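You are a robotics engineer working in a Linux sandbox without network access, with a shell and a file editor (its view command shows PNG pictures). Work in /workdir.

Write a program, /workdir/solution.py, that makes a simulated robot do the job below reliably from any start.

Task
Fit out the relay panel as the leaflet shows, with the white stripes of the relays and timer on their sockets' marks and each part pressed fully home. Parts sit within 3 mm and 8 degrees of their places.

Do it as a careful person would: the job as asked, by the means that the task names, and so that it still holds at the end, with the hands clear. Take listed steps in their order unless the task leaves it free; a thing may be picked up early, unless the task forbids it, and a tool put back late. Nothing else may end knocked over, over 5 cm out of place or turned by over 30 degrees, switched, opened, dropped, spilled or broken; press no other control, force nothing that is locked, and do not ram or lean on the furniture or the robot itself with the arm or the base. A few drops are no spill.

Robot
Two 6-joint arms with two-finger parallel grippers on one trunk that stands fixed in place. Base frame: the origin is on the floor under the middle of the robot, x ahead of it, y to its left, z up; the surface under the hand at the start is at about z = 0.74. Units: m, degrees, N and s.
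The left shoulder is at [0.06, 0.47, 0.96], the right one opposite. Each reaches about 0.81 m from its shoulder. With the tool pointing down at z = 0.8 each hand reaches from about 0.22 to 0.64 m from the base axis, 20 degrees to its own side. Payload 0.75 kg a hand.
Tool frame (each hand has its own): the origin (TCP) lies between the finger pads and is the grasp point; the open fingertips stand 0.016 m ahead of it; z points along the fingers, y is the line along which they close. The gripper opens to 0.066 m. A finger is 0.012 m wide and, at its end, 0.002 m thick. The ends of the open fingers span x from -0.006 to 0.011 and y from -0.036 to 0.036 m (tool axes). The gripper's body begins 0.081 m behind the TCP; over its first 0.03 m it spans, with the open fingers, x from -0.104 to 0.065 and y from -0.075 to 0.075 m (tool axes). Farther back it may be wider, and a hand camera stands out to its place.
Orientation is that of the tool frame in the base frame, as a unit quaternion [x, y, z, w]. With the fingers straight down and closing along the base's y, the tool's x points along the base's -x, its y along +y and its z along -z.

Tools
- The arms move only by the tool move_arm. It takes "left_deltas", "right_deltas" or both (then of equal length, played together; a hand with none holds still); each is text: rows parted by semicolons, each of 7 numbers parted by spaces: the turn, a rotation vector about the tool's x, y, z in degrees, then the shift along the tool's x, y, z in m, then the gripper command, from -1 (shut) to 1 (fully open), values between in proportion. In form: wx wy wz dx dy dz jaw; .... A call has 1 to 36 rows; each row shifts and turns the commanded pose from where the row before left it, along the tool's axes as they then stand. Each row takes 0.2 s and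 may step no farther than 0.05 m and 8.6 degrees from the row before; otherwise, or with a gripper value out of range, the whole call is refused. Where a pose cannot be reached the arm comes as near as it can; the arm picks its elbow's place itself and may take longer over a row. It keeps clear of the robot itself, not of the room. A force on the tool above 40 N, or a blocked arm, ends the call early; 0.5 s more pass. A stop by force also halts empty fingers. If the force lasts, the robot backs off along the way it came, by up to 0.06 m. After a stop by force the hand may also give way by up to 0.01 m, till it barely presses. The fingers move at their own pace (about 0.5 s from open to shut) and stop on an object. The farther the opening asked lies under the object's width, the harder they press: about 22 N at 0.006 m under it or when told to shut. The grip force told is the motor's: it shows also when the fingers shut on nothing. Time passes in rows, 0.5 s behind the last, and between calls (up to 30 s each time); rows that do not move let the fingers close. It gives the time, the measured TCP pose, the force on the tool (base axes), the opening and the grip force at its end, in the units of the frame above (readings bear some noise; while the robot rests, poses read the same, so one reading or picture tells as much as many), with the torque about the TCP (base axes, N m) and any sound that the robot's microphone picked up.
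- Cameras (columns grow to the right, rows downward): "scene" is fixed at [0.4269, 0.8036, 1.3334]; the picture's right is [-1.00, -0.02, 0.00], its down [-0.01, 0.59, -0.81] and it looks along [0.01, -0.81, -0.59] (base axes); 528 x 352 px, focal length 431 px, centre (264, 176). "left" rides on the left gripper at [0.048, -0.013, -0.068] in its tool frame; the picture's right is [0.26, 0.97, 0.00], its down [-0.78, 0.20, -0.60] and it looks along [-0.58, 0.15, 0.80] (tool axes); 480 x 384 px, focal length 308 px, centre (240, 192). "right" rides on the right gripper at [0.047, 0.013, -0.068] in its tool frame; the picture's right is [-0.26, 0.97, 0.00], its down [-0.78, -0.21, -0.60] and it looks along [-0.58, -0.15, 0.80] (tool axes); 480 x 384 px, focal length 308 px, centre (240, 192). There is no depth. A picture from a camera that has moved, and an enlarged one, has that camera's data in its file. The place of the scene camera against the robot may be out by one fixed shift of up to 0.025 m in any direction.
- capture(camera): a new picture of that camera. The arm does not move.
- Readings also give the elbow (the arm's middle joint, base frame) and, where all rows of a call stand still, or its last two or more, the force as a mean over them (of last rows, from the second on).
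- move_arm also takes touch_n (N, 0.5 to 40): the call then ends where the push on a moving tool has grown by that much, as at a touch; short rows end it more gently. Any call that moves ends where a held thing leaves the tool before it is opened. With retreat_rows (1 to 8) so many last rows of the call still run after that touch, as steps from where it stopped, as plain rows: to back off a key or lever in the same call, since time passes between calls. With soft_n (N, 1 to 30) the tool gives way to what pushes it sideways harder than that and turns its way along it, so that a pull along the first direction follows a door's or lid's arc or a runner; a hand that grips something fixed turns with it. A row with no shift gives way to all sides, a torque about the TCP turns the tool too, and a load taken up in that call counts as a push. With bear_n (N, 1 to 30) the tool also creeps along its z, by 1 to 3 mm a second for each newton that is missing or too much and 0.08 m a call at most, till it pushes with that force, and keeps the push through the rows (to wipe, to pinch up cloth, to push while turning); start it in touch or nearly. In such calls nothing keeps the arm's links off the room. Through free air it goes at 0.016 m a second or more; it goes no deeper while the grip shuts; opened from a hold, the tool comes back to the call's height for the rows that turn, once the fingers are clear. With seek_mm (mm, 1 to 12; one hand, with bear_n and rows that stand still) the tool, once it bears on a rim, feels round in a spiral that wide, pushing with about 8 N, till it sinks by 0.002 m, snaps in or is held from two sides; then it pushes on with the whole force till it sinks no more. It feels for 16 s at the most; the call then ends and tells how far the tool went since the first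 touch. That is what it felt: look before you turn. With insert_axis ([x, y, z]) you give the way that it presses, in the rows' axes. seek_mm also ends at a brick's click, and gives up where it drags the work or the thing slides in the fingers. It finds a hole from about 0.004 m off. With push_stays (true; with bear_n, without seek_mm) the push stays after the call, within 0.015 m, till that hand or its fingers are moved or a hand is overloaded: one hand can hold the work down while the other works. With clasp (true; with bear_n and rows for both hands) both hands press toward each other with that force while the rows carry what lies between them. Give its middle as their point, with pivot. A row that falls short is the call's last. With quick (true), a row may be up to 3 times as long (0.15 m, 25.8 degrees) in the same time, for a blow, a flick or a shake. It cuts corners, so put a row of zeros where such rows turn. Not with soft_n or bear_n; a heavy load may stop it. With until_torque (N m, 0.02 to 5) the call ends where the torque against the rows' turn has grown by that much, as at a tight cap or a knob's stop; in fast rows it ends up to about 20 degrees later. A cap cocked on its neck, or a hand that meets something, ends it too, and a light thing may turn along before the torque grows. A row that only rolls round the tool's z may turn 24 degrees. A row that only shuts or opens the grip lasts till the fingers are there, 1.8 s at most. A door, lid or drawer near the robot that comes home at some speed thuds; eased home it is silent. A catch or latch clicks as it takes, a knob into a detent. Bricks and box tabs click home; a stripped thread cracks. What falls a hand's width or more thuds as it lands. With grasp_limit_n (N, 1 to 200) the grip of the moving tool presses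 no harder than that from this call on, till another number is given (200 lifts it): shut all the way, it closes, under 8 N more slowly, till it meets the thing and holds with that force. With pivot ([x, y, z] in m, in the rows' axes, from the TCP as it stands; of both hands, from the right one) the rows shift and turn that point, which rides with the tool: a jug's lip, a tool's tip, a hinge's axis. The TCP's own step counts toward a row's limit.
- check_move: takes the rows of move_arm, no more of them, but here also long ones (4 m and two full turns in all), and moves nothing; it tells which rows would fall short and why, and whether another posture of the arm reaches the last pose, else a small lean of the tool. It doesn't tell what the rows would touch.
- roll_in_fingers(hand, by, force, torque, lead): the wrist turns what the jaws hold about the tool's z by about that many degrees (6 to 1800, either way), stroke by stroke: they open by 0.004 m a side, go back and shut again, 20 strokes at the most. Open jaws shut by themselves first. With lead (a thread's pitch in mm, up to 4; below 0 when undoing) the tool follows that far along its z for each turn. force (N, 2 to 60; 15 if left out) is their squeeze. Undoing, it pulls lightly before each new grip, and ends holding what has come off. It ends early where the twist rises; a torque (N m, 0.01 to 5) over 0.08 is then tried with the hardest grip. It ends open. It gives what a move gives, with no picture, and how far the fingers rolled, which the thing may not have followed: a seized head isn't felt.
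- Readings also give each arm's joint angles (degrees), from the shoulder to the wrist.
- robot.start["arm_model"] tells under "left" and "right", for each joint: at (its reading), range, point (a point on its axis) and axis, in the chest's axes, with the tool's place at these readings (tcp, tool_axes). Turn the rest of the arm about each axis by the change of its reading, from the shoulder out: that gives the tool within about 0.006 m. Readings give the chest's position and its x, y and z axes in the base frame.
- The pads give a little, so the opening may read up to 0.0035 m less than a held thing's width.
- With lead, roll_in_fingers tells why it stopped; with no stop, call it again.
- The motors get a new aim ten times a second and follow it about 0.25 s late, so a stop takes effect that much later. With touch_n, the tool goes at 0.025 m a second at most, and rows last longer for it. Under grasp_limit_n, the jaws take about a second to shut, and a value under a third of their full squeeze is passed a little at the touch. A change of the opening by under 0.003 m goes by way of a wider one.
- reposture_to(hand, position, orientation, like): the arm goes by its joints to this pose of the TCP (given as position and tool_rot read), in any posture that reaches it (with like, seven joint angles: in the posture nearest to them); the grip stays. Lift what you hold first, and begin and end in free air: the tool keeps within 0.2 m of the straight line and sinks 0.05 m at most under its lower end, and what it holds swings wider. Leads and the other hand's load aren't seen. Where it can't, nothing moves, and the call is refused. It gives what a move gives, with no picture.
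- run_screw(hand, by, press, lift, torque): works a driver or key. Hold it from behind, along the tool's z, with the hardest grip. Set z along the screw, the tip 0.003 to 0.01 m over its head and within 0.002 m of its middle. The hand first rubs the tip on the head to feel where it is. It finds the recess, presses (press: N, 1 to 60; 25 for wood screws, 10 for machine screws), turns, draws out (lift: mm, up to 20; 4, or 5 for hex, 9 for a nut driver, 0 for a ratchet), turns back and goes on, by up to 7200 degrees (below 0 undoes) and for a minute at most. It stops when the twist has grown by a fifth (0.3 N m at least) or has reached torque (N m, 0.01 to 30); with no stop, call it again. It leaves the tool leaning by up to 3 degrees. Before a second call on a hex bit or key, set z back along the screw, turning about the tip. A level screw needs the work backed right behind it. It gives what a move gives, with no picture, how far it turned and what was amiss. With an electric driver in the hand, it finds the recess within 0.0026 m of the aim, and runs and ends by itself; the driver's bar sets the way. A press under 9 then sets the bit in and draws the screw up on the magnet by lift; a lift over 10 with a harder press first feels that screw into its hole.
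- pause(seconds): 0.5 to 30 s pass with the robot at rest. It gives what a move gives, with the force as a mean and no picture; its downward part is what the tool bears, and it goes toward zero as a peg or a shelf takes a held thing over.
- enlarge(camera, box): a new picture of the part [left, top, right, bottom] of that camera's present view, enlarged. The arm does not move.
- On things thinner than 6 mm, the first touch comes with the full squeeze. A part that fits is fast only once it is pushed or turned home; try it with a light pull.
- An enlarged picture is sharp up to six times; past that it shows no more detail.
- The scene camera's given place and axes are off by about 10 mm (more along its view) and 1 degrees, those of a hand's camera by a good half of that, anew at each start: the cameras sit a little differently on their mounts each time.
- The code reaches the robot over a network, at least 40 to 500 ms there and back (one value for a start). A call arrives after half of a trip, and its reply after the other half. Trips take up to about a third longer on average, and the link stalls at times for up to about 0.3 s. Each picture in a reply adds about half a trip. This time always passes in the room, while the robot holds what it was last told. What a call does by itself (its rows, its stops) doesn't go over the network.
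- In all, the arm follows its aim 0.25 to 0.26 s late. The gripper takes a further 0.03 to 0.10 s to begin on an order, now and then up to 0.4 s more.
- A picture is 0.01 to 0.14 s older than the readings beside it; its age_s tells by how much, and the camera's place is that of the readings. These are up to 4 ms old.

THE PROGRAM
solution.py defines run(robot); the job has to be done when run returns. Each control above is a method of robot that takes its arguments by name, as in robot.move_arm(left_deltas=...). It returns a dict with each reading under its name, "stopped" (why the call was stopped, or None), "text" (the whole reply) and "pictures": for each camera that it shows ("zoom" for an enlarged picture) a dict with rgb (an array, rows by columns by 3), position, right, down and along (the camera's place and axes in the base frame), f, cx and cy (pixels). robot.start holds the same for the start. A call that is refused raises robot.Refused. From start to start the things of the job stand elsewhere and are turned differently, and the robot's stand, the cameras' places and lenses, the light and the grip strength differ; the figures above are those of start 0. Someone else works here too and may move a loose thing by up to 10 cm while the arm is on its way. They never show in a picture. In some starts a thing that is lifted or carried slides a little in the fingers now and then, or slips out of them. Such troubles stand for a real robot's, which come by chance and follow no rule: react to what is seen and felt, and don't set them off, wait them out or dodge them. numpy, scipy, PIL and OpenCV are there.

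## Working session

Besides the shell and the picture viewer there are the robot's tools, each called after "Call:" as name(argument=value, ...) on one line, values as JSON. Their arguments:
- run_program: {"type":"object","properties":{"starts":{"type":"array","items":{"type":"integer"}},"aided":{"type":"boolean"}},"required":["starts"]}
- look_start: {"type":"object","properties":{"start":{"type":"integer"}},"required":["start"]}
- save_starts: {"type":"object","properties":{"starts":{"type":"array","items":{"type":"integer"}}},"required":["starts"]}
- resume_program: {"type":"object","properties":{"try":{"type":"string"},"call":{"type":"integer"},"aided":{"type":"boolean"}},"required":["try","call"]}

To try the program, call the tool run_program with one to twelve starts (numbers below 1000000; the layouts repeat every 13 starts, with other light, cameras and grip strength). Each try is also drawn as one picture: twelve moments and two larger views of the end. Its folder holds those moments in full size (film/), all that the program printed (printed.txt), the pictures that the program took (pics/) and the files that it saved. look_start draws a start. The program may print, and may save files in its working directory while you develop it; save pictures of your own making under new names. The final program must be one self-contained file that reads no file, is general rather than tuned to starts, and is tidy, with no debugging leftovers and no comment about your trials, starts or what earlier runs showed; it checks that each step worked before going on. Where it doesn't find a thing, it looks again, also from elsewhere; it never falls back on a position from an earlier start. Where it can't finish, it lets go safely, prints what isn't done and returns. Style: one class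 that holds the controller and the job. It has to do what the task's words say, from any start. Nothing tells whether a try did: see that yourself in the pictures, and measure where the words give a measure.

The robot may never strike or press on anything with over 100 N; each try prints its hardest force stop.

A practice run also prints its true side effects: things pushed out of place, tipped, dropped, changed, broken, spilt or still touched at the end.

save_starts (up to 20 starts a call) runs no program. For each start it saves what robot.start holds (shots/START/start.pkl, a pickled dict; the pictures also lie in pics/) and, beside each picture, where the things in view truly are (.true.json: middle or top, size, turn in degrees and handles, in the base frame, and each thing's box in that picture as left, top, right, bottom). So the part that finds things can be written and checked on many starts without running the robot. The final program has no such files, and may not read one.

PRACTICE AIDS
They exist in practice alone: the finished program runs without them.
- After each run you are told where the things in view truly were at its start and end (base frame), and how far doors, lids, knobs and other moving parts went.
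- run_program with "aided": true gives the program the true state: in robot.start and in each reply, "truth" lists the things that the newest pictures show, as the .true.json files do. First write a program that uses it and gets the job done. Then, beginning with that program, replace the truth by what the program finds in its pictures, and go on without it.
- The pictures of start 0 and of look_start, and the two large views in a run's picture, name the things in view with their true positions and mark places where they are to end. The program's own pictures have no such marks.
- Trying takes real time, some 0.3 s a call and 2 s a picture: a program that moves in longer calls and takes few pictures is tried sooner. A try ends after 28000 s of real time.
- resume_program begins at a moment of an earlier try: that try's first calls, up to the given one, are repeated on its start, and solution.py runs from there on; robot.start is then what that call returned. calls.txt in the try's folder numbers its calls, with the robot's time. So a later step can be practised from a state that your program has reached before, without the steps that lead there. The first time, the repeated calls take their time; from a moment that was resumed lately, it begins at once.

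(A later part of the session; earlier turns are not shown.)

```bash
cd /workdir && ls -la src dev && wc -l src/*.py
```

```text
dev:
total 173260
drwxr-xr-x 4 agent agent      4096 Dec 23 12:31 .
drwxr-xr-x 9 agent agent      4096 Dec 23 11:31 ..
drwxr-xr-x 2 agent agent      4096 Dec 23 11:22 __pycache__
-rw-r--r-- 1 agent agent       296 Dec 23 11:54 build.py
-rw-r--r-- 1 agent agent      2616 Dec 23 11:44 carve.py
-rw-r--r-- 1 agent agent      4143 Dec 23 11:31 edge0.py
-rw-r--r-- 1 agent agent      2441 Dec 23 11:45 fitfinger.py
-rw-r--r-- 1 agent agent      2297 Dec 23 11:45 fitfinger2.py
-rw-r--r-- 1 agent agent      3737 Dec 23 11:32 fitpanel.py
-rw-r--r-- 1 agent agent      3539 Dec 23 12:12 fitparts.py
-rw-r--r-- 1 agent agent      1302 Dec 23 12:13 fitstation.py
-rw-r--r-- 1 agent agent      1951 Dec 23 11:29 kfit.py
-rw-r--r-- 1 agent agent       696 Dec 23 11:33 kfit2.py
-rw-r--r-- 1 agent agent      5359 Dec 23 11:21 kin.py
-rw-r--r-- 1 agent agent     79095 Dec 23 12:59 lib.py
-rw-r--r-- 1 agent agent       395 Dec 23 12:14 mk_survey.py
-rw-r--r-- 1 agent agent       614 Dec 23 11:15 mont.py
-rw-r--r-- 1 agent agent      1416 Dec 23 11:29 ortho.py
-rw-r--r-- 1 agent agent      8899 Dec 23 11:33 panel.pkl
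-rw-r--r-- 1 agent agent       741 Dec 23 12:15 rep.py
-rw-r--r-- 1 agent agent     45164 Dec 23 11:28 sfm.pkl
-rw-r--r-- 1 agent agent      3567 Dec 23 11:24 sfm.py
-rw-r--r-- 1 agent agent     46216 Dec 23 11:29 sfm2.pkl
-rw-r--r-- 1 agent agent       730 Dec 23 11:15 surv.py
-rw-r--r-- 1 agent agent       794 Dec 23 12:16 surv2.py
-rw-r--r-- 1 agent agent 177054050 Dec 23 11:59 survey.pkl
drwxr-xr-x 2 agent agent      4096 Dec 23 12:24 sv
-rw-r--r-- 1 agent agent      3654 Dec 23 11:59 t_cal.py
-rw-r--r-- 1 agent agent       499 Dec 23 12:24 t_exam.py
-rw-r--r-- 1 agent agent      1193 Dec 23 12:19 t_find.py
-rw-r--r-- 1 agent agent       762 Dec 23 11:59 t_ortho.py
-rw-r--r-- 1 agent agent      1251 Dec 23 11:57 t_panel.py
-rw-r--r-- 1 agent agent      1285 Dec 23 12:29 t_plan.py
-rw-r--r-- 1 agent agent       603 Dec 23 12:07 t_sag.py
-rw-r--r-- 1 agent agent       225 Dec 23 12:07 t_show.py
-rw-r--r-- 1 agent agent       287 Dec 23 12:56 t_tmp.py
-rw-r--r-- 1 agent agent       949 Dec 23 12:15 t_votes.py
-rw-r--r-- 1 agent agent      2822 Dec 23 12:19 u.py
-rw-r--r-- 1 agent agent      1540 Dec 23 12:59 x_base.py
-rw-r--r-- 1 agent agent      1513 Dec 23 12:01 x_close.py
-rw-r--r-- 1 agent agent      1200 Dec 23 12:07 x_fine.py
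-rw-r--r-- 1 agent agent      3178 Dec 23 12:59 x_ins.py
-rw-r--r-- 1 agent agent       524 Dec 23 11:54 x_survey.py
-rw-r--r-- 1 agent agent       987 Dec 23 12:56 x_tmp.py

src:
total 100
drwxr-xr-x 2 agent agent  4096 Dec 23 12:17 .
drwxr-xr-x 9 agent agent  4096 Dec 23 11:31 ..
-rw-r--r-- 1 agent agent  8188 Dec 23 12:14 a_geom.py
-rw-r--r-- 1 agent agent  5992 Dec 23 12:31 b_models.py
-rw-r--r-- 1 agent agent 11984 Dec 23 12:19 c_vision.py
-rw-r--r-- 1 agent agent  8374 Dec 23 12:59 d_arm.py
-rw-r--r-- 1 agent agent 12569 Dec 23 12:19 e_find.py
-rw-r--r-- 1 agent agent  1944 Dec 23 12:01 e_plan.py
-rw-r--r-- 1 agent agent 10745 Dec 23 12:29 f_grasp.py
-rw-r--r-- 1 agent agent 19299 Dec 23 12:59 g_control.py
  197 src/a_geom.py
  118 src/b_models.py
  225 src/c_vision.py
  176 src/d_arm.py
  222 src/e_find.py
   37 src/e_plan.py
  202 src/f_grasp.py
  353 src/g_control.py
 1530 total
```

```bash
cd /workdir && cat src/a_geom.py src/b_models.py
```

```text
"""Fits out the relay panel: fuses, fuse covers, link plugs, then relays and timer.

Things are found by fitting simple solid models to the hand cameras' pictures.
The panel itself serves as the target on which the arms are calibrated.
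Lengths are in metres, but the models are written in millimetres.
"""
import functools

import cv2
import numpy as np
from scipy.spatial.transform import Rotation

MM = 0.001
TABLE = 0.74
UP = np.array([0.0, 0.0, 1.0])


# ---------------------------------------------------------------- poses

def pose(rot=np.eye(3), at=(0, 0, 0)):
    """4 x 4 pose; takes stacks of rotations and places as well."""
    rot, at = np.asarray(rot, float), np.asarray(at, float)
    out = np.zeros(np.broadcast_shapes(rot.shape[:-2], at.shape[:-1]) + (4, 4))
    out[..., :3, :3], out[..., :3, 3], out[..., 3, 3] = rot, at, 1
    return out


def shift(x=0.0, y=0.0, z=0.0):
    return pose(at=np.stack(np.broadcast_arrays(x, y, z), -1))


def spin(vector):
    vector = np.asarray(vector, float)
    return Rotation.from_rotvec(vector.reshape(-1, 3)).as_matrix().reshape(vector.shape + (3,))


def turn(axis, degrees):
    angle = np.radians(degrees)
    a, b = {"x": (1, 2), "y": (2, 0), "z": (0, 1)}[axis]
    out = np.tile(np.eye(4), np.shape(angle) + (1, 1))
    out[..., a, a] = out[..., b, b] = np.cos(angle)
    out[..., b, a], out[..., a, b] = np.sin(angle), -np.sin(angle)
    return out


def rotvec(rot):
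    return Rotation.from_matrix(rot[..., :3, :3]).as_rotvec()


def inverse(frame):
    rot = np.swapaxes(frame[..., :3, :3], -1, -2)
    return pose(rot, -(rot @ frame[..., :3, 3:])[..., 0])


def apply(frame, points):
    return points @ np.swapaxes(frame[..., :3, :3], -1, -2) + frame[..., None, :3, 3]


def combined(*stacks):
    """Every product of one pose from each stack."""
    return functools.reduce(lambda a, b: (a.reshape(-1, 1, 4, 4) @ b).reshape(-1, 4, 4), stacks)


def nudge(step):
    """The small motion given by a shift and a rotation vector."""
    return pose(spin(step[..., 3:]), step[..., :3])


def offset(a, b):
    """The step that nudges pose a into pose b, in a's axes."""
    between = inverse(a) @ b
    return np.concatenate([between[..., :3, 3], rotvec(between)], -1)


def carried(frame):
    """Matrix that rewrites a nudge in the frame's axes as one in its parent's."""
    rot = frame[:3, :3]
    return np.block([[rot, np.cross(frame[:3, 3], rot.T).T], [np.zeros((3, 3)), rot]])


def norm(vectors):
    return np.sqrt(np.einsum("...i,...i->...", vectors, vectors))


def unit(vectors):
    return vectors / np.maximum(norm(vectors), 1e-12)[..., None]


def stiffness(mm, degrees):
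    """Information matrix of a pose known to so many millimetres and degrees."""
    return np.diag(np.r_[np.broadcast_to(mm, 3) * MM, np.radians(np.broadcast_to(degrees, 3))] ** -2.0)


# ---------------------------------------------------------------- solid models

def prism(outline, z0, z1, colour, frame=np.eye(4)):
    """Convex solid: the rings of corners at its two ends, and its colour."""
    rings = [np.c_[outline, np.full(len(outline), z)] * MM for z in (z0, z1)]
    return apply(frame, np.array(rings)), colour


def block(x, y, long, wide, z0, z1, colour, radius=0.0):
    steps = (0, 45, 90) if radius else (0,)
    outline = [(x + sx * (long / 2 - radius) + radius * np.cos(np.radians(90 * k + a)),
                y + sy * (wide / 2 - radius) + radius * np.sin(np.radians(90 * k + a)))
               for k, (sx, sy) in enumerate(((1, 1), (-1, 1), (-1, -1), (1, -1))) for a in steps]
    return prism(outline, z0, z1, colour)


def rod(x, y, radius, z0, z1, colour, frame=np.eye(4), sides=16):
    angles = np.arange(sides) * 2 * np.pi / sides
    return prism(np.c_[x + radius * np.cos(angles), y + radius * np.sin(angles)], z0, z1, colour, frame)


def facets(rings):
    """Normals of a solid's sides and two ends, and a point on each."""
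    low, high = rings
    sides = unit(np.cross(np.roll(low, -1, 0) - high, np.roll(high, -1, 0) - low))
    ends = [unit(np.cross(ring, np.roll(ring, -1, 0)).sum(0)) for ring in (low[::-1], high)]
    return np.vstack([sides, ends]), np.vstack([low, low[:1], high[:1]])


def edges_of(rings):
    """Both ends of each edge and the normals of the two faces that meet in it.

    A solid thinner than 0.3 mm is a print on a surface: it has its outline only.
    """
    low, high = rings
    normals = facets(rings)[0]
    sides, bottom, top = normals[:-2], normals[[-2] * len(low)], normals[[-1] * len(low)]
    if norm(high[0] - low[0]) < 0.3 * MM:
        return np.stack([high, np.roll(high, -1, 0), top, top], 1)
    return np.concatenate([np.stack([high, np.roll(high, -1, 0), top, sides], 1),
                           np.stack([low, np.roll(low, -1, 0), bottom, sides], 1),
                           np.stack([low, high, sides, np.roll(sides, 1, 0)], 1)])


def make_model(solids, spacing):
    """Samples the edges and faces of the solids about every `spacing` mm."""
    spacing *= MM
    random = np.random.default_rng(0)
    edges = np.concatenate([edges_of(rings) for rings, _ in solids])
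    lengths = norm(edges[:, 1] - edges[:, 0])
    ends = np.cumsum(lengths)
    along = np.arange(spacing / 2, ends[-1], spacing)
    index = np.searchsorted(ends, along)
    share = (ends[index] - along) / lengths[index]
    a, b, first, second = edges[index].transpose(1, 0, 2)
    bend = (first * second).sum(1)
    spots, spot_normals, colours, hulls = [], [], [], []
    for rings, colour in solids:
        low, high = rings
        normals, anchors = facets(rings)
        if norm(high[0] - low[0]) >= 0.3 * MM or len(low) == 4:
            middle = rings.mean((0, 1))
            hulls.append((normals, (normals * anchors).sum(1), middle, norm(rings - middle).max()))
        faces = [np.array([low[k - 1], low[k], high[k], high[k - 1]]) for k in np.roll(range(len(low)), -1)]
        for face, normal in zip(faces + [low, high], normals):
            for p, q in zip(face[1:-1] - face[0], face[2:] - face[0]):
                count = int(norm(np.cross(p, q)) / 2 / (2 * spacing) ** 2 + random.random())
                mix = (random.random(2) + np.arange(count)[:, None] * [0.7549, 0.5698]) % 1
                mix = np.where(mix.sum(1, keepdims=True) > 1, 1 - mix, mix)
                spots += list(face[0] + mix @ [p, q])
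                spot_normals += [normal] * count
                colours += [colour] * count
    spots, spot_normals, colours = np.array(spots), np.array(spot_normals), np.array(colours)
    bare = np.all([((spots + spot_normals * 1e-4) @ hull[0].T > hull[1]).any(1) for hull in hulls], 0)
    corners = np.concatenate([rings.reshape(-1, 3) for rings, _ in solids])
    return {"points": b + (a - b) * share[:, None], "tangents": unit(b - a), "normals": np.array([first, second]),
            "crease": (bend < 0.5) | (bend > 0.9999), "hulls": hulls, "corners": corners,
            "index": index, "share": share,
            "spots": spots[bare], "spot_normals": spot_normals[bare], "colours": colours[bare]}


def hidden(model, eye, points, skin=-0.05 * MM):
    """Which of the points the model hides from the eye; all in the model's frame."""
    out = np.zeros(len(points), bool)
    rays = eye - points
    towards = unit(rays)
    for normals, levels, middle, radius in model["hulls"]:
        distance = max(norm(eye - middle), radius)
        near = np.flatnonzero(towards @ (eye - middle) >= np.sqrt(distance ** 2 - radius ** 2))
        rate = normals @ rays[near].T
        when = ((levels + skin)[:, None] - normals @ points[near].T) / np.where(np.abs(rate) < 1e-9, 1e-9, rate)
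        out[near] |= np.where(rate > -1e-9, when, 1).min(0) > np.where(rate <= -1e-9, when, 0).max(0)
    return out


def outlined(model, eye):
    """Which edge points would show from the eye if nothing stood in front of them."""
    first, second = ((normal * (eye - model["points"])).sum(-1) > 0 for normal in model["normals"])
    return (first ^ second) | (first & second & model["crease"])


def visible_edges(model, eye):
    index = np.flatnonzero(outlined(model, eye))
    return index[~hidden(model, eye, model["points"][index])]


# ---------------------------------------------------------------- the things of the job
# The panel's x points away from the robot. A part's frame is that of its seat on the panel.

ALONG_X = turn("y", 90)
FUSE_SEATS = [(-42, 102), (-42, 62), (-42, 22)]
PLUG_SEATS = {"red": (-18, -36), "yellow": (-18, -96), "blue": (-62, -36), "black": (-62, -96)}
RELAY_SEATS = [(50, 93), (50, 31), (50, -31), (50, -93)]
RELAY_RESTS = [(x, y) for x in (-61, 5) for y in (202, 268)]
PLUG_RESTS = [(80, y) for y in (174, 218, 262, 306)]
HOLDER_TOP = 17
ENTRY = {"fuse": 12.6 * MM, "cover": 19 * MM, "plug": 15.3 * MM, "relay": 12.8 * MM}


def panel_solids():
    solids = [block(0, 0, 176, 262, 0, 6.8, "white", 3)]
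    solids += [rod(81 * a, 124 * b, 3.4, 6.8, 8, "steel") for a in (-1, 1) for b in (-1, 1)]
    for x, y in RELAY_SEATS:
        solids += [block(x, y, 58, 46.2, 7, 15, "black"), block(x, y, 34.6, 33, 15, 24.2, "black", 1.5),
                   block(x - 14.7, y, 5.9, 7.7, 24.2, 24.4, "white"), rod(x, y, 4.1, 24.2, 24.3, "black")]
        for side in (-1, 1):
            solids += [block(x + side * 23.1, y + end, 11.7, 1.6, 15, 18.5, "black") for end in (-22.4, 22.4)]
            solids += [rod(x + side * 23.2, y + 11.13 * (k - 1.5), 2.9, 17.1, 17.2, "steel") for k in range(4)]
    for x, y in FUSE_SEATS:
        solids.append(block(x, y, 71.6, 35.7, 7, 17, "black"))
        for side in (-1, 1):
            solids += [block(x + side * 21, y, 8.9, 13.9, 17, 21.7, "brass"),
                       block(x + side * 27.9, y, 1.9, 11.8, 17, 33.8, "black")]
            solids += [block(x + side * 21, y + jaw, 8.9, 3.1, 17, 34.2, "brass") for jaw in (-9.3, 9.3)]
    for colour, (x, y) in PLUG_SEATS.items():
        solids.append(block(x, y, 19.8, 39.8, 7, 24.6, colour, 2))
        for pin in (-9.5, 9.5):
            solids += [rod(x, y + pin, 3.3, 24.9, 25, "brass"), rod(x, y + pin, 1.95, 25, 25.1, "black")]
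    return solids


def holder_solids():
    """The wooden holders that are screwed down beside the panel."""
    solids = [block(-28, 235, 124, 124, 0, HOLDER_TOP, "wood"), block(80, 240, 44, 164, 0, HOLDER_TOP, "wood"),
              block(-60, -240, 44, 128, 0, 6.3, "wood")]
    solids += [rod(x, y, 11.8, HOLDER_TOP, HOLDER_TOP + 0.1, "clear") for x, y in RELAY_RESTS]
    solids += [block(x, y, 25.6, 5.6, HOLDER_TOP, HOLDER_TOP + 0.1, "black") for x, y in PLUG_RESTS]
    return solids + [block(-60 + x, -240 + y + side, 6.4, 2, 6.3, 12, "wood")
                     for x in (-18, 18) for y in (-46, 0, 46) for side in (-9, 9)]


def fuse_solids(colour):
    return [rod(0, 0, 6.85, -15.6, 15.6, colour, ALONG_X), rod(0, 0, 7.18, 15.6, 25.35, "steel", ALONG_X),
            rod(0, 0, 7.18, -25.35, -15.6, "steel", ALONG_X)]


def cover_solids(colour):
    return [block(0, 0, 64, 27.9, 0, 23.3, colour), block(0, 0, 30, 12, 23.3, 35.3, colour, 2.5),
            block(0, 0, 30, 12, 35.3, 35.4, "white", 2.5)]


def plug_solids(colour):
    return [block(0, 0, 13, 31, 0, 22.1, colour, 2.5),
            block(0, 0, 1.6, 19, 22.1, 22.2, "black" if colour == "yellow" else "white"),
            rod(0, -9.5, 1.9, -15.3, 0, "steel", sides=8), rod(0, 9.5, 1.9, -15.3, 0, "steel", sides=8)]


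def relay_solids(colour):
    """A relay, or with a grey case the timer. The pins come last."""
    stripe = np.array([(0.3, -3.55), (50.8, -3.55), (50.8, 3.55), (0.3, 3.55)])
    solids = [block(0, 0, 32.8, 32.8, 0, 5.1, "black", 2),
              block(0, 0, 32.7, 32.7, 5.1, 49.2, "clear" if colour == "blue" else colour, 1.5),
              block(0, 0, 32.8, 32.8, 49.2, 50.8, colour, 1.5), block(-12.2, 0, 9.3, 7.1, 50.8, 51, "white"),
              prism(stripe, 16.6, 16.8, "steel", turn("y", -90)), rod(0, 0, 3.85, -12.8, 0, "black", sides=8)]
    if colour == "grey":
        solids.append(rod(3.8, 0, 9.2, 50.8, 55, "black"))
    return solids + [rod(8.6 * np.cos(angle), 8.6 * np.sin(angle), 1.35, -10.8, 0, "steel", sides=6)
                     for angle in np.radians(np.arange(22.5, 360, 45))]


def finger_solids(opening):
    """The tapering ends of the two fingers and then their shafts, in the tool's frame."""
    def ring(x0, x1, y0, y1, z):
        return [(x0, y0, z), (x1, y0, z), (x1, y1, z), (x0, y1, z)]

    rings = np.array([ring(-29, 28, 4.3, 29, -50), ring(-17.8, 16.7, 4.3, 21.2, -28), ring(-2, 8, 0, 1.75, 16)])
    rings = rings * MM + [0, opening / 2, 0]
    return [(piece, "black") for pair in (rings[1:], rings[:2]) for piece in (pair, pair[:, ::-1] * [1, -1, 1])]


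STATION = panel_solids() + holder_solids()
SHAPES = {"fuse": fuse_solids, "cover": cover_solids, "plug": plug_solids, "relay": relay_solids}


@functools.cache
def rough_panel():
    model = make_model(panel_solids(), 9)
    open_above = ~hidden(model, 9 * UP, model["spots"] + model["spot_normals"] * 1e-4)
    return {**model, **{name: model[name][open_above] for name in ("spots", "spot_normals", "colours")}}


@functools.cache
def kind_of(shape, colour):
    """What is known of one kind of part."""
    solids = SHAPES[shape](colour)
    fine = make_model(solids, 1.2)
    return {"shape": shape, "colour": colour, "solids": solids, "fine": fine,
            "rough": make_model(solids[:-8] if shape == "relay" else solids, 3),
            "middle": (fine["corners"].min(0) + fine["corners"].max(0)) / 2}


def steps_of_job():
    """The kinds of part and their seats on the panel, in the leaflet's order."""
    steps = [("fuse", colour, at, 28.8) for colour, at in zip(("green", "green", "red"), FUSE_SEATS)]
    steps += [("cover", "grey", at, 17) for at in FUSE_SEATS]
    steps += [("plug", colour, at, 24.8) for colour, at in PLUG_SEATS.items()]
    steps += [("relay", colour, at, 24.2) for colour, at in zip(("blue", "orange", "blue", "grey"), RELAY_SEATS)]
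    return [(kind_of(shape, colour), shift(x * MM, y * MM, z * MM)) for shape, colour, (x, y), z in steps]


def middle_of(part):
    return apply(part["pose"], part["kind"]["middle"][None])[0]
```

```bash
cd /workdir && cat src/g_control.py
```

```text
# ---------------------------------------------------------------- the controller and the job

class PanelFitter:
    """Drives the two arms and fits out the panel."""

    def __init__(self, robot):
        self.robot = robot
        self.reading = robot.start
        self.aim = {hand: self.read_pose(hand) for hand in SIDE}
        self.jaws = {hand: FULL_OPENING for hand in SIDE}
        self.aim_known = {hand: False for hand in SIDE}
        self.told_mounts = {hand: inverse(self.aim[hand]) @ camera_of(robot.start["pictures"][hand])
                            for hand in SIDE}
        self.mounts = dict(self.told_mounts)
        self.errors = np.zeros(27)
        self.sightings = {hand: [] for hand in SIDE}
        self.station = make_model(STATION, 3)
        self.ground = np.full(MAP_SIZE, TABLE + 0.2, np.float32)
        self.fixed = bare_map()
        self.parts = []
        self.held = None
        self.bias = np.zeros(6)

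    # ------------------------------------------------------------ moving

    @property
    def panel(self):
        return panel_pose(self.errors)

    def read_pose(self, hand):
        return pose(Rotation.from_quat(self.reading[hand + "_tool_rot"]).as_matrix(),
                    self.reading[hand + "_position"])

    def true_angles(self, hand, told):
        return joints(hand, told) + arm_errors(self.errors, hand)[0]

    def tool(self, hand):
        """Where the tool truly is."""
        return forward(hand, self.true_angles(hand, self.read_pose(hand)))

    def order_for(self, hand, tool):
        """The command that brings the tool to a true pose."""
        angles = joints(hand, tool)
        return forward(hand, angles - arm_errors(self.errors, hand)[0] - droop(angles))

    def play(self, hand, orders, **options):
        """Sends commanded poses as rows, with more rows between those far apart; tells whether all of them ran."""
        poses = [self.aim[hand]]
        for order in orders:
            step = offset(poses[-1], order)
            count = int(max(norm(step[:3]) / 0.045, norm(step[3:]) / np.radians(8))) + 1
            poses += list(between(poses[-1], order, np.arange(1, count + 1) / count))
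        for first in range(0, len(poses) - 1, 36):
            chunk = np.array(poses[first:first + 37])
            steps = offset(chunk[:-1], chunk[1:])
            jaw = np.full(len(steps), 2 * self.jaws[hand] / FULL_OPENING - 1)
            rows = np.c_[np.degrees(steps[:, 3:]), steps[:, :3], jaw]
            text = "; ".join(" ".join(f"{value:.6f}" for value in row) for row in rows)
            self.reading = self.robot.move_arm(**{hand + "_deltas": text}, **options)
            self.aim[hand] = chunk[-1]
            if self.reading["stopped"] or "short" in self.reading["text"]:
                self.aim[hand], self.aim_known[hand] = self.read_pose(hand), False
                return False
        return True

    def renew_aim(self, hand):
        """After a stop the commanded pose isn't known; this sets it anew, in free air."""
        if self.aim_known[hand]:
            return
        order = self.order_for(hand, self.tool(hand))
        try:
            self.reading = self.robot.reposture_to(
                hand=hand, position=order[:3, 3].tolist(), like=self.reading[hand + "_joint angles"],
                orientation=Rotation.from_matrix(order[:3, :3]).as_quat().tolist())
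            self.aim_known[hand] = True
        except self.robot.Refused:
            pass
        self.aim[hand] = order

    def set_jaws(self, hand, opening, **options):
        self.jaws[hand] = min(opening, FULL_OPENING)
        self.play(hand, [self.aim[hand]] * 3, **options)

    def heights(self, but=None):
        """Map of all that stands on the bench."""
        return heights_with(self.ground, others(self.parts, but, self.held))

    def travel(self, hand, goal, drop=0.0):
        """Takes the tool to a true pose: up as far as needed, across by the joints, and down by `drop` at least."""
        self.renew_aim(hand)
        self.bias = np.zeros(6)
        start, shares = self.tool(hand), np.linspace(0, 1, 50)
        points = hand_points(max(self.jaws[hand], self.reading[hand + "_opening"]))
        if self.held:
            points = np.vstack([points, apply(self.held["in_hand"], self.held["kind"]["rough"]["points"])])
        first, last = joints(hand, np.array([start, shift(z=drop) @ goal]))
        across = forward(hand, first + (last - first) * shares[:, None])
        needed = (0.035 - headroom(padded(self.heights(), 0.016), across, points)).clip(0)
        across = shift(z=needed.max()) @ across
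        path = np.concatenate([between(start, across[0], shares), across, between(across[-1], goal, shares)])
        return self.play(hand, [*paced(self.order_for(hand, path), 0.04), self.order_for(hand, goal)])

    def settle(self, hand, goal, within, tries, point=PAD, way=UP):
        """Corrects the command, step by step, till a point of the tool rests at its goal."""
        for attempt in range(tries):
            aside, height = self.miss(hand, goal, point, way)
            askew = offset(goal, self.tool(hand))[3:]
            square = norm(askew) < np.radians(1.2) or attempt > 1
            self.note("settle", aside * 1e3, height * 1e3, askew * 57.3)
            if square and norm(aside) < within and -0.003 < height < 0.0012:
                return True
            self.bias[:3] -= 0.7 * aside + way * (0.8 * height if abs(height) > 0.001 else 0)
            self.bias[3:] -= 0 if square else 0.7 * askew
            self.steer(hand, [goal] * 2)
        return False

    def park(self, hand):
        if np.abs(joints(hand, self.aim[hand]) - PARKED)[:3].max() > 10:
            self.travel(hand, forward(hand, PARKED))

    # ------------------------------------------------------------ looking

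    def look(self, hand, at=None, zoom=2):
        """Takes a picture, enlarged round a point if one is given, and leaves out the fingers."""
        if at is None:
            picture = self.robot.capture(camera=hand)["pictures"][hand]
        else:
            whole = make_view(self.robot.start["pictures"][hand], self.tool(hand) @ self.mounts[hand])
            size = np.array(whole["free"].shape[::-1])
            corner = np.clip(pixels(whole, at[None])[0] - size / zoom / 2, 0, size - size / zoom)
            box = [int(value) for value in (*corner, *(corner.astype(int) + size / zoom))]
            picture = self.robot.enlarge(camera=hand, box=box)["pictures"]["zoom"]
        view = {**make_view(picture, self.mounts[hand]), "hand": hand, "told": self.read_pose(hand)}
        fingers = finger_solids(self.reading[hand + "_opening"])
        return self.placed(without(view, silhouette(view, fingers, np.eye(4), view["f"] / 80)))

    def placed(self, view):
        """The view with its camera where the present calibration puts it."""
        hand = view["hand"]
        tool = forward(hand, self.true_angles(hand, view["told"]))
        return {**view, "tool": tool, "camera": tool @ nudge(arm_errors(self.errors, hand)[1]) @ self.mounts[hand]}

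    def sight_panel(self, view):
        """Finds the panel in a view and improves the calibration by it; tells whether it was found."""
        hand, rough = view["hand"], rough_panel()
        known, seen = any(self.sightings.values()), len(self.sightings[hand])
        guess = self.panel if known else shift(0.5, 0, TABLE)
        if known and lookup(view["free"], pixels(view, apply(guess, rough["spots"]))).mean() < 0.25:
            return False
        if seen < 6:
            yaws, reach = (np.arange(-9, 10, 3), 0.06) if known else (np.arange(-180, 180, 4), 0.3)
            scores, poses = search(rough, guess @ turn("z", yaws), [view], guess[:3, 3], reach, 0.005)
            guess = poses[scores.argmax()]
        blurs = (6, 4, 2.5, 1.5, 0.7, 0.3)[2 * (seen >= 6):]
        found, information, support = refine(self.station, guess, [view], blurs, stiffness(20, 4))
        self.note("sight", hand, support, offset(self.panel, found) * ([1e3] * 3 + [57.3] * 3))
        if support < 0.55:
            return False
        camera = inverse(found) @ view["camera"]
        change = carried(inverse(camera))
        spread = change @ np.linalg.inv(information / 20 + stiffness(50, 10)) @ change.T
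        scale = np.linalg.cholesky(np.linalg.inv(spread + np.linalg.inv(stiffness(0.4, 0.1)))).T
        self.sightings[hand].append((joints(hand, view["told"]), camera, scale))
        self.errors = calibrate(self.errors, self.mounts, self.sightings)
        return True

    def find_panel(self):
        """Measures the cameras' mounts, finds the panel and calibrates each arm on it; gives the views."""
        views = []
        for hand in SIDE:
            self.park(hand)
        for hand, side in SIDE.items():
            best = 0
            for reach, bearing, roll in ((0.42, 55, 0), (0.42, 33, 0), (0.3, 45, 0), (0.42, 70, 0)):
                self.travel(hand, shift(*SHOULDER[hand][:2], 1.03) @ turn("z", -side * bearing) @ shift(reach)
                            @ turn("y", 180) @ turn("z", side * roll))
                if best < 0.7:
                    picture = self.robot.capture(camera=hand)["pictures"][hand]
                    mount, support = find_mount(make_view(picture, self.told_mounts[hand]),
                                                self.reading[hand + "_opening"])
                    if support > best:
                        self.mounts[hand], best = mount, support
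                views.append(self.look(hand))
                self.sight_panel(views[-1])
                if len(self.sightings[hand]) >= 2:
                    break
            if not self.sightings[hand]:
                return []
            for tool in survey_poses(hand, self.panel):
                self.travel(hand, tool)
                views.append(self.look(hand))
                self.sight_panel(views[-1])
            self.park(hand)
        return [self.placed(view) for view in views]

    def note(self, *words):
        pass

    def steer(self, hand, path, **options):
        """Moves through true poses, with the correction that the last arrivals called for."""
        corrected = pose(at=self.bias[:3]) @ np.asarray(path) @ pose(spin(self.bias[3:]))
        return self.play(hand, self.order_for(hand, corrected), **options)

    def widest(self, hand, tool, opening, but=None):
        """The opening, made wider where there is room for that."""
        openings = np.minimum(opening + np.array([0.014, 0.007, 0]), FULL_OPENING)
        costs = crowding(margins_of(self.heights(but))[1:], np.array([tool] * 3), openings)
        return openings[costs.argmin()]

    def hover(self, hand, tool):
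        """Opens the hand and takes it to where it sees what it would grasp at this pose."""
        above = shift(z=0.03) @ tool @ shift(z=-0.04)
        room = headroom(padded(self.heights(), 0.012), above, hand_points(FULL_OPENING))
        self.travel(hand, shift(z=max(0.028 - room, 0)) @ above)
        if self.jaws[hand] < FULL_OPENING:
            self.set_jaws(hand, FULL_OPENING)

    def take(self, move):
        """Looks at the part closely, grips and lifts it; tells whether it is in the hand."""
        hand, part = move["hand"], move["part"]
        kind = part["kind"]
        self.hover(hand, move["tool"])
        view = self.look(hand, middle_of(part), 1.6)
        fit = fit_part(kind, part["pose"], [view], self.fixed)
        self.note("close", view.get("n"), fit["grade"], fit["marks"], offset(part["pose"], fit["pose"]) * U)
        view["fits"] = [(kind["shape"], kind["colour"], fit["pose"])]
        goal = fit["pose"] @ inverse(part["pose"]) @ move["tool"]
        way = unit(UP - goal[:3, 1] * goal[2, 1])
        self.jaws[hand] = self.widest(hand, move["tool"], move["opening"], part)
        top = (apply(fit["pose"], kind["fine"]["corners"]) @ way).max()
        rise = top + 0.006 - (apply(goal, hand_points(self.jaws[hand])[:20]) @ way).min()
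        gate = pose(at=rise * way) @ goal
        self.steer(hand, shift(z=np.array([34, 34, 26, 16, 7, 0, 0]) * MM) @ gate)
        self.settle(hand, gate, 0.0012, 5, way=way)
        self.steer(hand, between(gate, pose(at=0.004 * way) @ goal, [0.25, 0.5, 0.75, 1, 1]))
        self.bias[:3] -= 0.7 * self.miss(hand, goal, way=way)[0]
        self.steer(hand, [goal] * 2)
        self.settle(hand, goal, 0.0012, 3, way=way)
        tool = self.tool(hand)
        self.note("at grasp", (tool[:3, 3] - goal[:3, 3]) * 1e3, offset(goal, tool) * U, self.reading[hand + "_wrist_force"])
        self.set_jaws(hand, 0)
        tool = self.tool(hand)
        self.note("shut", self.reading[hand + "_opening"], move["width"], offset(goal, tool) * U, self.reading[hand + "_grasp_force"])
        planned = inverse(part["pose"]) @ move["tool"]
        lag = offset(goal, tool)[:3] * [1, 0, 1]
        part["in_hand"] = pose(at=-lag) @ inverse(move["grasp"])
        self.held = part
        self.steer(hand, pose(at=np.outer([0.003, 0.008, 0.015, 0.02, 0.02], way) + np.outer([0.012, 0.016, 0.02, 0.03, 0.05], UP)) @ goal)
        return self.look_at_held(hand, self.look(hand))

    def look_at_held(self, hand, view):
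        """Measures how the part lies in the hand; tells whether it is still there."""
        part = self.held
        kind, start = part["kind"], view["tool"] @ part["in_hand"]
        axes = carried(pose(at=-PAD) @ part["in_hand"])
        prior = axes.T @ stiffness((3, 0.3, 3), (2, 8, 3)) @ axes
        frame = refine(kind["rough"], start, [view], (2.5, 1.5, 0.8), prior)[0]
        frame, information, support = refine(kind["fine"], frame, [view], (0.6, 0.3, 0.2), prior)
        self.note("held", view.get("n"), support, grade(kind, frame, [view]), axes @ offset(start, frame) * U, self.reading[hand + "_opening"])
        view["fits"] = [(kind["shape"], kind["colour"], frame)]
        part["in_hand"] = inverse(view["tool"]) @ frame
        return self.reading[hand + "_opening"] > 0.005

    def line_up(self, hand, target):
        """Holds the part just above a place on the panel or a holder; gives that place as this arm finds it."""
        part = self.held
        kind = part["kind"]
        above, seen = shift(z=ENTRY[kind["shape"]] + 0.005), self.panel
        self.travel(hand, shift(z=0.006) @ above @ target @ inverse(part["in_hand"]), 0.03)
        for attempt in range(3):
            view = self.look(hand)
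            if not self.look_at_held(hand, view):
                return None
            held = view["tool"] @ part["in_hand"]
            clear = without(view, silhouette(view, kind["solids"], held, 4))
            for other in others(self.parts, part):
                clear = without(clear, silhouette(view, other["kind"]["solids"], other["pose"], 4))
            seen, information, support = refine(self.station, seen, [clear], (2.5, 1.5, 0.8, 0.4, 0.25), stiffness(3, 0.7))
            view["fits"].append(("station", None, seen))
            found = seen @ inverse(self.panel) @ target
            miss = offset(above @ found, held)
            self.note("line", support, (found[:3, 3] - target[:3, 3]) * 1e3, offset(self.panel, seen)[3:] * 57.3, "miss", miss * U)
            goal = above @ found @ inverse(part["in_hand"])
            self.steer(hand, [goal] * 2)
            self.settle(hand, goal, 0.0008, 5, part["in_hand"][:3, 3])
            if attempt and norm(miss[:2]) < 0.003:
                break
        return found

    def destination(self, move):
        """Where the held part goes, as it now lies in the hand, and whether that is its seat."""
        hand, part = move["hand"], move["part"]
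        grasp, opening = inverse(part["in_hand"]), move["width"] + RELEASE
        places, costs = move["rests"], move["onward"]
        if move["seated"]:
            seats = alike(part["kind"], move["seated"]["pose"])
            places, costs = np.concatenate([places, seats]), np.r_[costs, np.zeros(len(seats))]
        costs = costs + np.minimum(effort(hand, move["margins"], places @ grasp, opening),
                                   effort(hand, move["margins"], shift(z=0.003) @ places @ grasp, opening) + 4)
        self.note("dest", costs.min(), costs.argmin() >= len(move["rests"]))
        return places[costs.argmin()], costs.argmin() >= len(move["rests"])

    def lower(self, hand, target, height, **options):
        """Lowers the held part until it is commanded to this height over the target."""
        goal = target @ inverse(self.held["in_hand"])
        now = self.tool(hand)[2, 3] - goal[2, 3]
        self.steer(hand, shift(z=height + (now - height) * np.array([0.8, 0.6, 0.4, 0.2, 0.07, 0, 0])) @ goal, **options)
        return offset(target, self.tool(hand) @ self.held["in_hand"])

    def let_go(self, hand):
        """Opens the jaws and lifts the hand off the part."""
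        part, tool = self.held, self.tool(hand)
        part["pose"], self.held = tool @ part["in_hand"], None
        self.set_jaws(hand, self.widest(hand, tool, self.reading[hand + "_opening"] + 0.002 + RELEASE, part))
        way = unit(UP - tool[:3, 1] * tool[2, 1])
        rise = np.outer([0.004, 0.01, 0.02, 0.025, 0.025], way) + np.outer([0.012, 0.016, 0.02, 0.03, 0.05], UP)
        self.play(hand, pose(at=rise) @ self.aim[hand])

    def miss(self, hand, goal, point=PAD, way=UP):
        """How far a point of the tool is from its goal: sideways, as a vector, and along the way."""
        miss = apply(self.tool(hand), point[None])[0] - apply(goal, point[None])[0]
        return miss - way * (miss @ way), miss @ way

    def insert(self, hand, target, most):
        """Feels the held part into its hole and pushes it down with up to `most` newtons; tells whether it got there."""
        goal, entry = target @ inverse(self.held["in_hand"]), ENTRY[self.held["kind"]["shape"]]
        point = apply(self.held["in_hand"], np.array([[0, 0, -entry / 2]]))[0]
        level, idle, waits = self.miss(hand, goal, point)[1], self.reading[hand + "_wrist_force"][2], 0
        for _ in range(45):
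            aside, height = self.miss(hand, goal, point)
            force = self.reading[hand + "_wrist_force"][2] - idle
            self.note("  ins", "%.1f" % (level * 1e3), aside[:2] * 1e3, "%.1f" % (height * 1e3), "F %.1f" % force, self.reading[hand + "_wrist_force"][:2], self.reading.get("heard", ""), waits)
            if "snap" in self.reading["text"] or force > most or height < -0.005:
                break
            circle = np.zeros((2, 3))
            if height > entry - 0.004:
                level = max(level - 0.002, height - 0.005 - 0.0002 * waits)
                waits += height - level > 0.0045
                self.bias[:3] -= 0.6 * aside
                if waits > 3:
                    circle = np.vstack([turn("z", np.arange(0, 360, 45))[:, :3, 0] * min(0.5 * waits, 5) * MM, circle])
                if waits > 14:
                    break
            else:
                level -= 0.004
                self.bias[:3] -= 0.25 * aside
            depth = max(height - level - 0.0015, 0)
            if not self.steer(hand, pose(at=circle) @ pushing(hand, shift(z=level + depth) @ goal, depth)):
                break
        self.pushed = level
        return height < 0.003
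```

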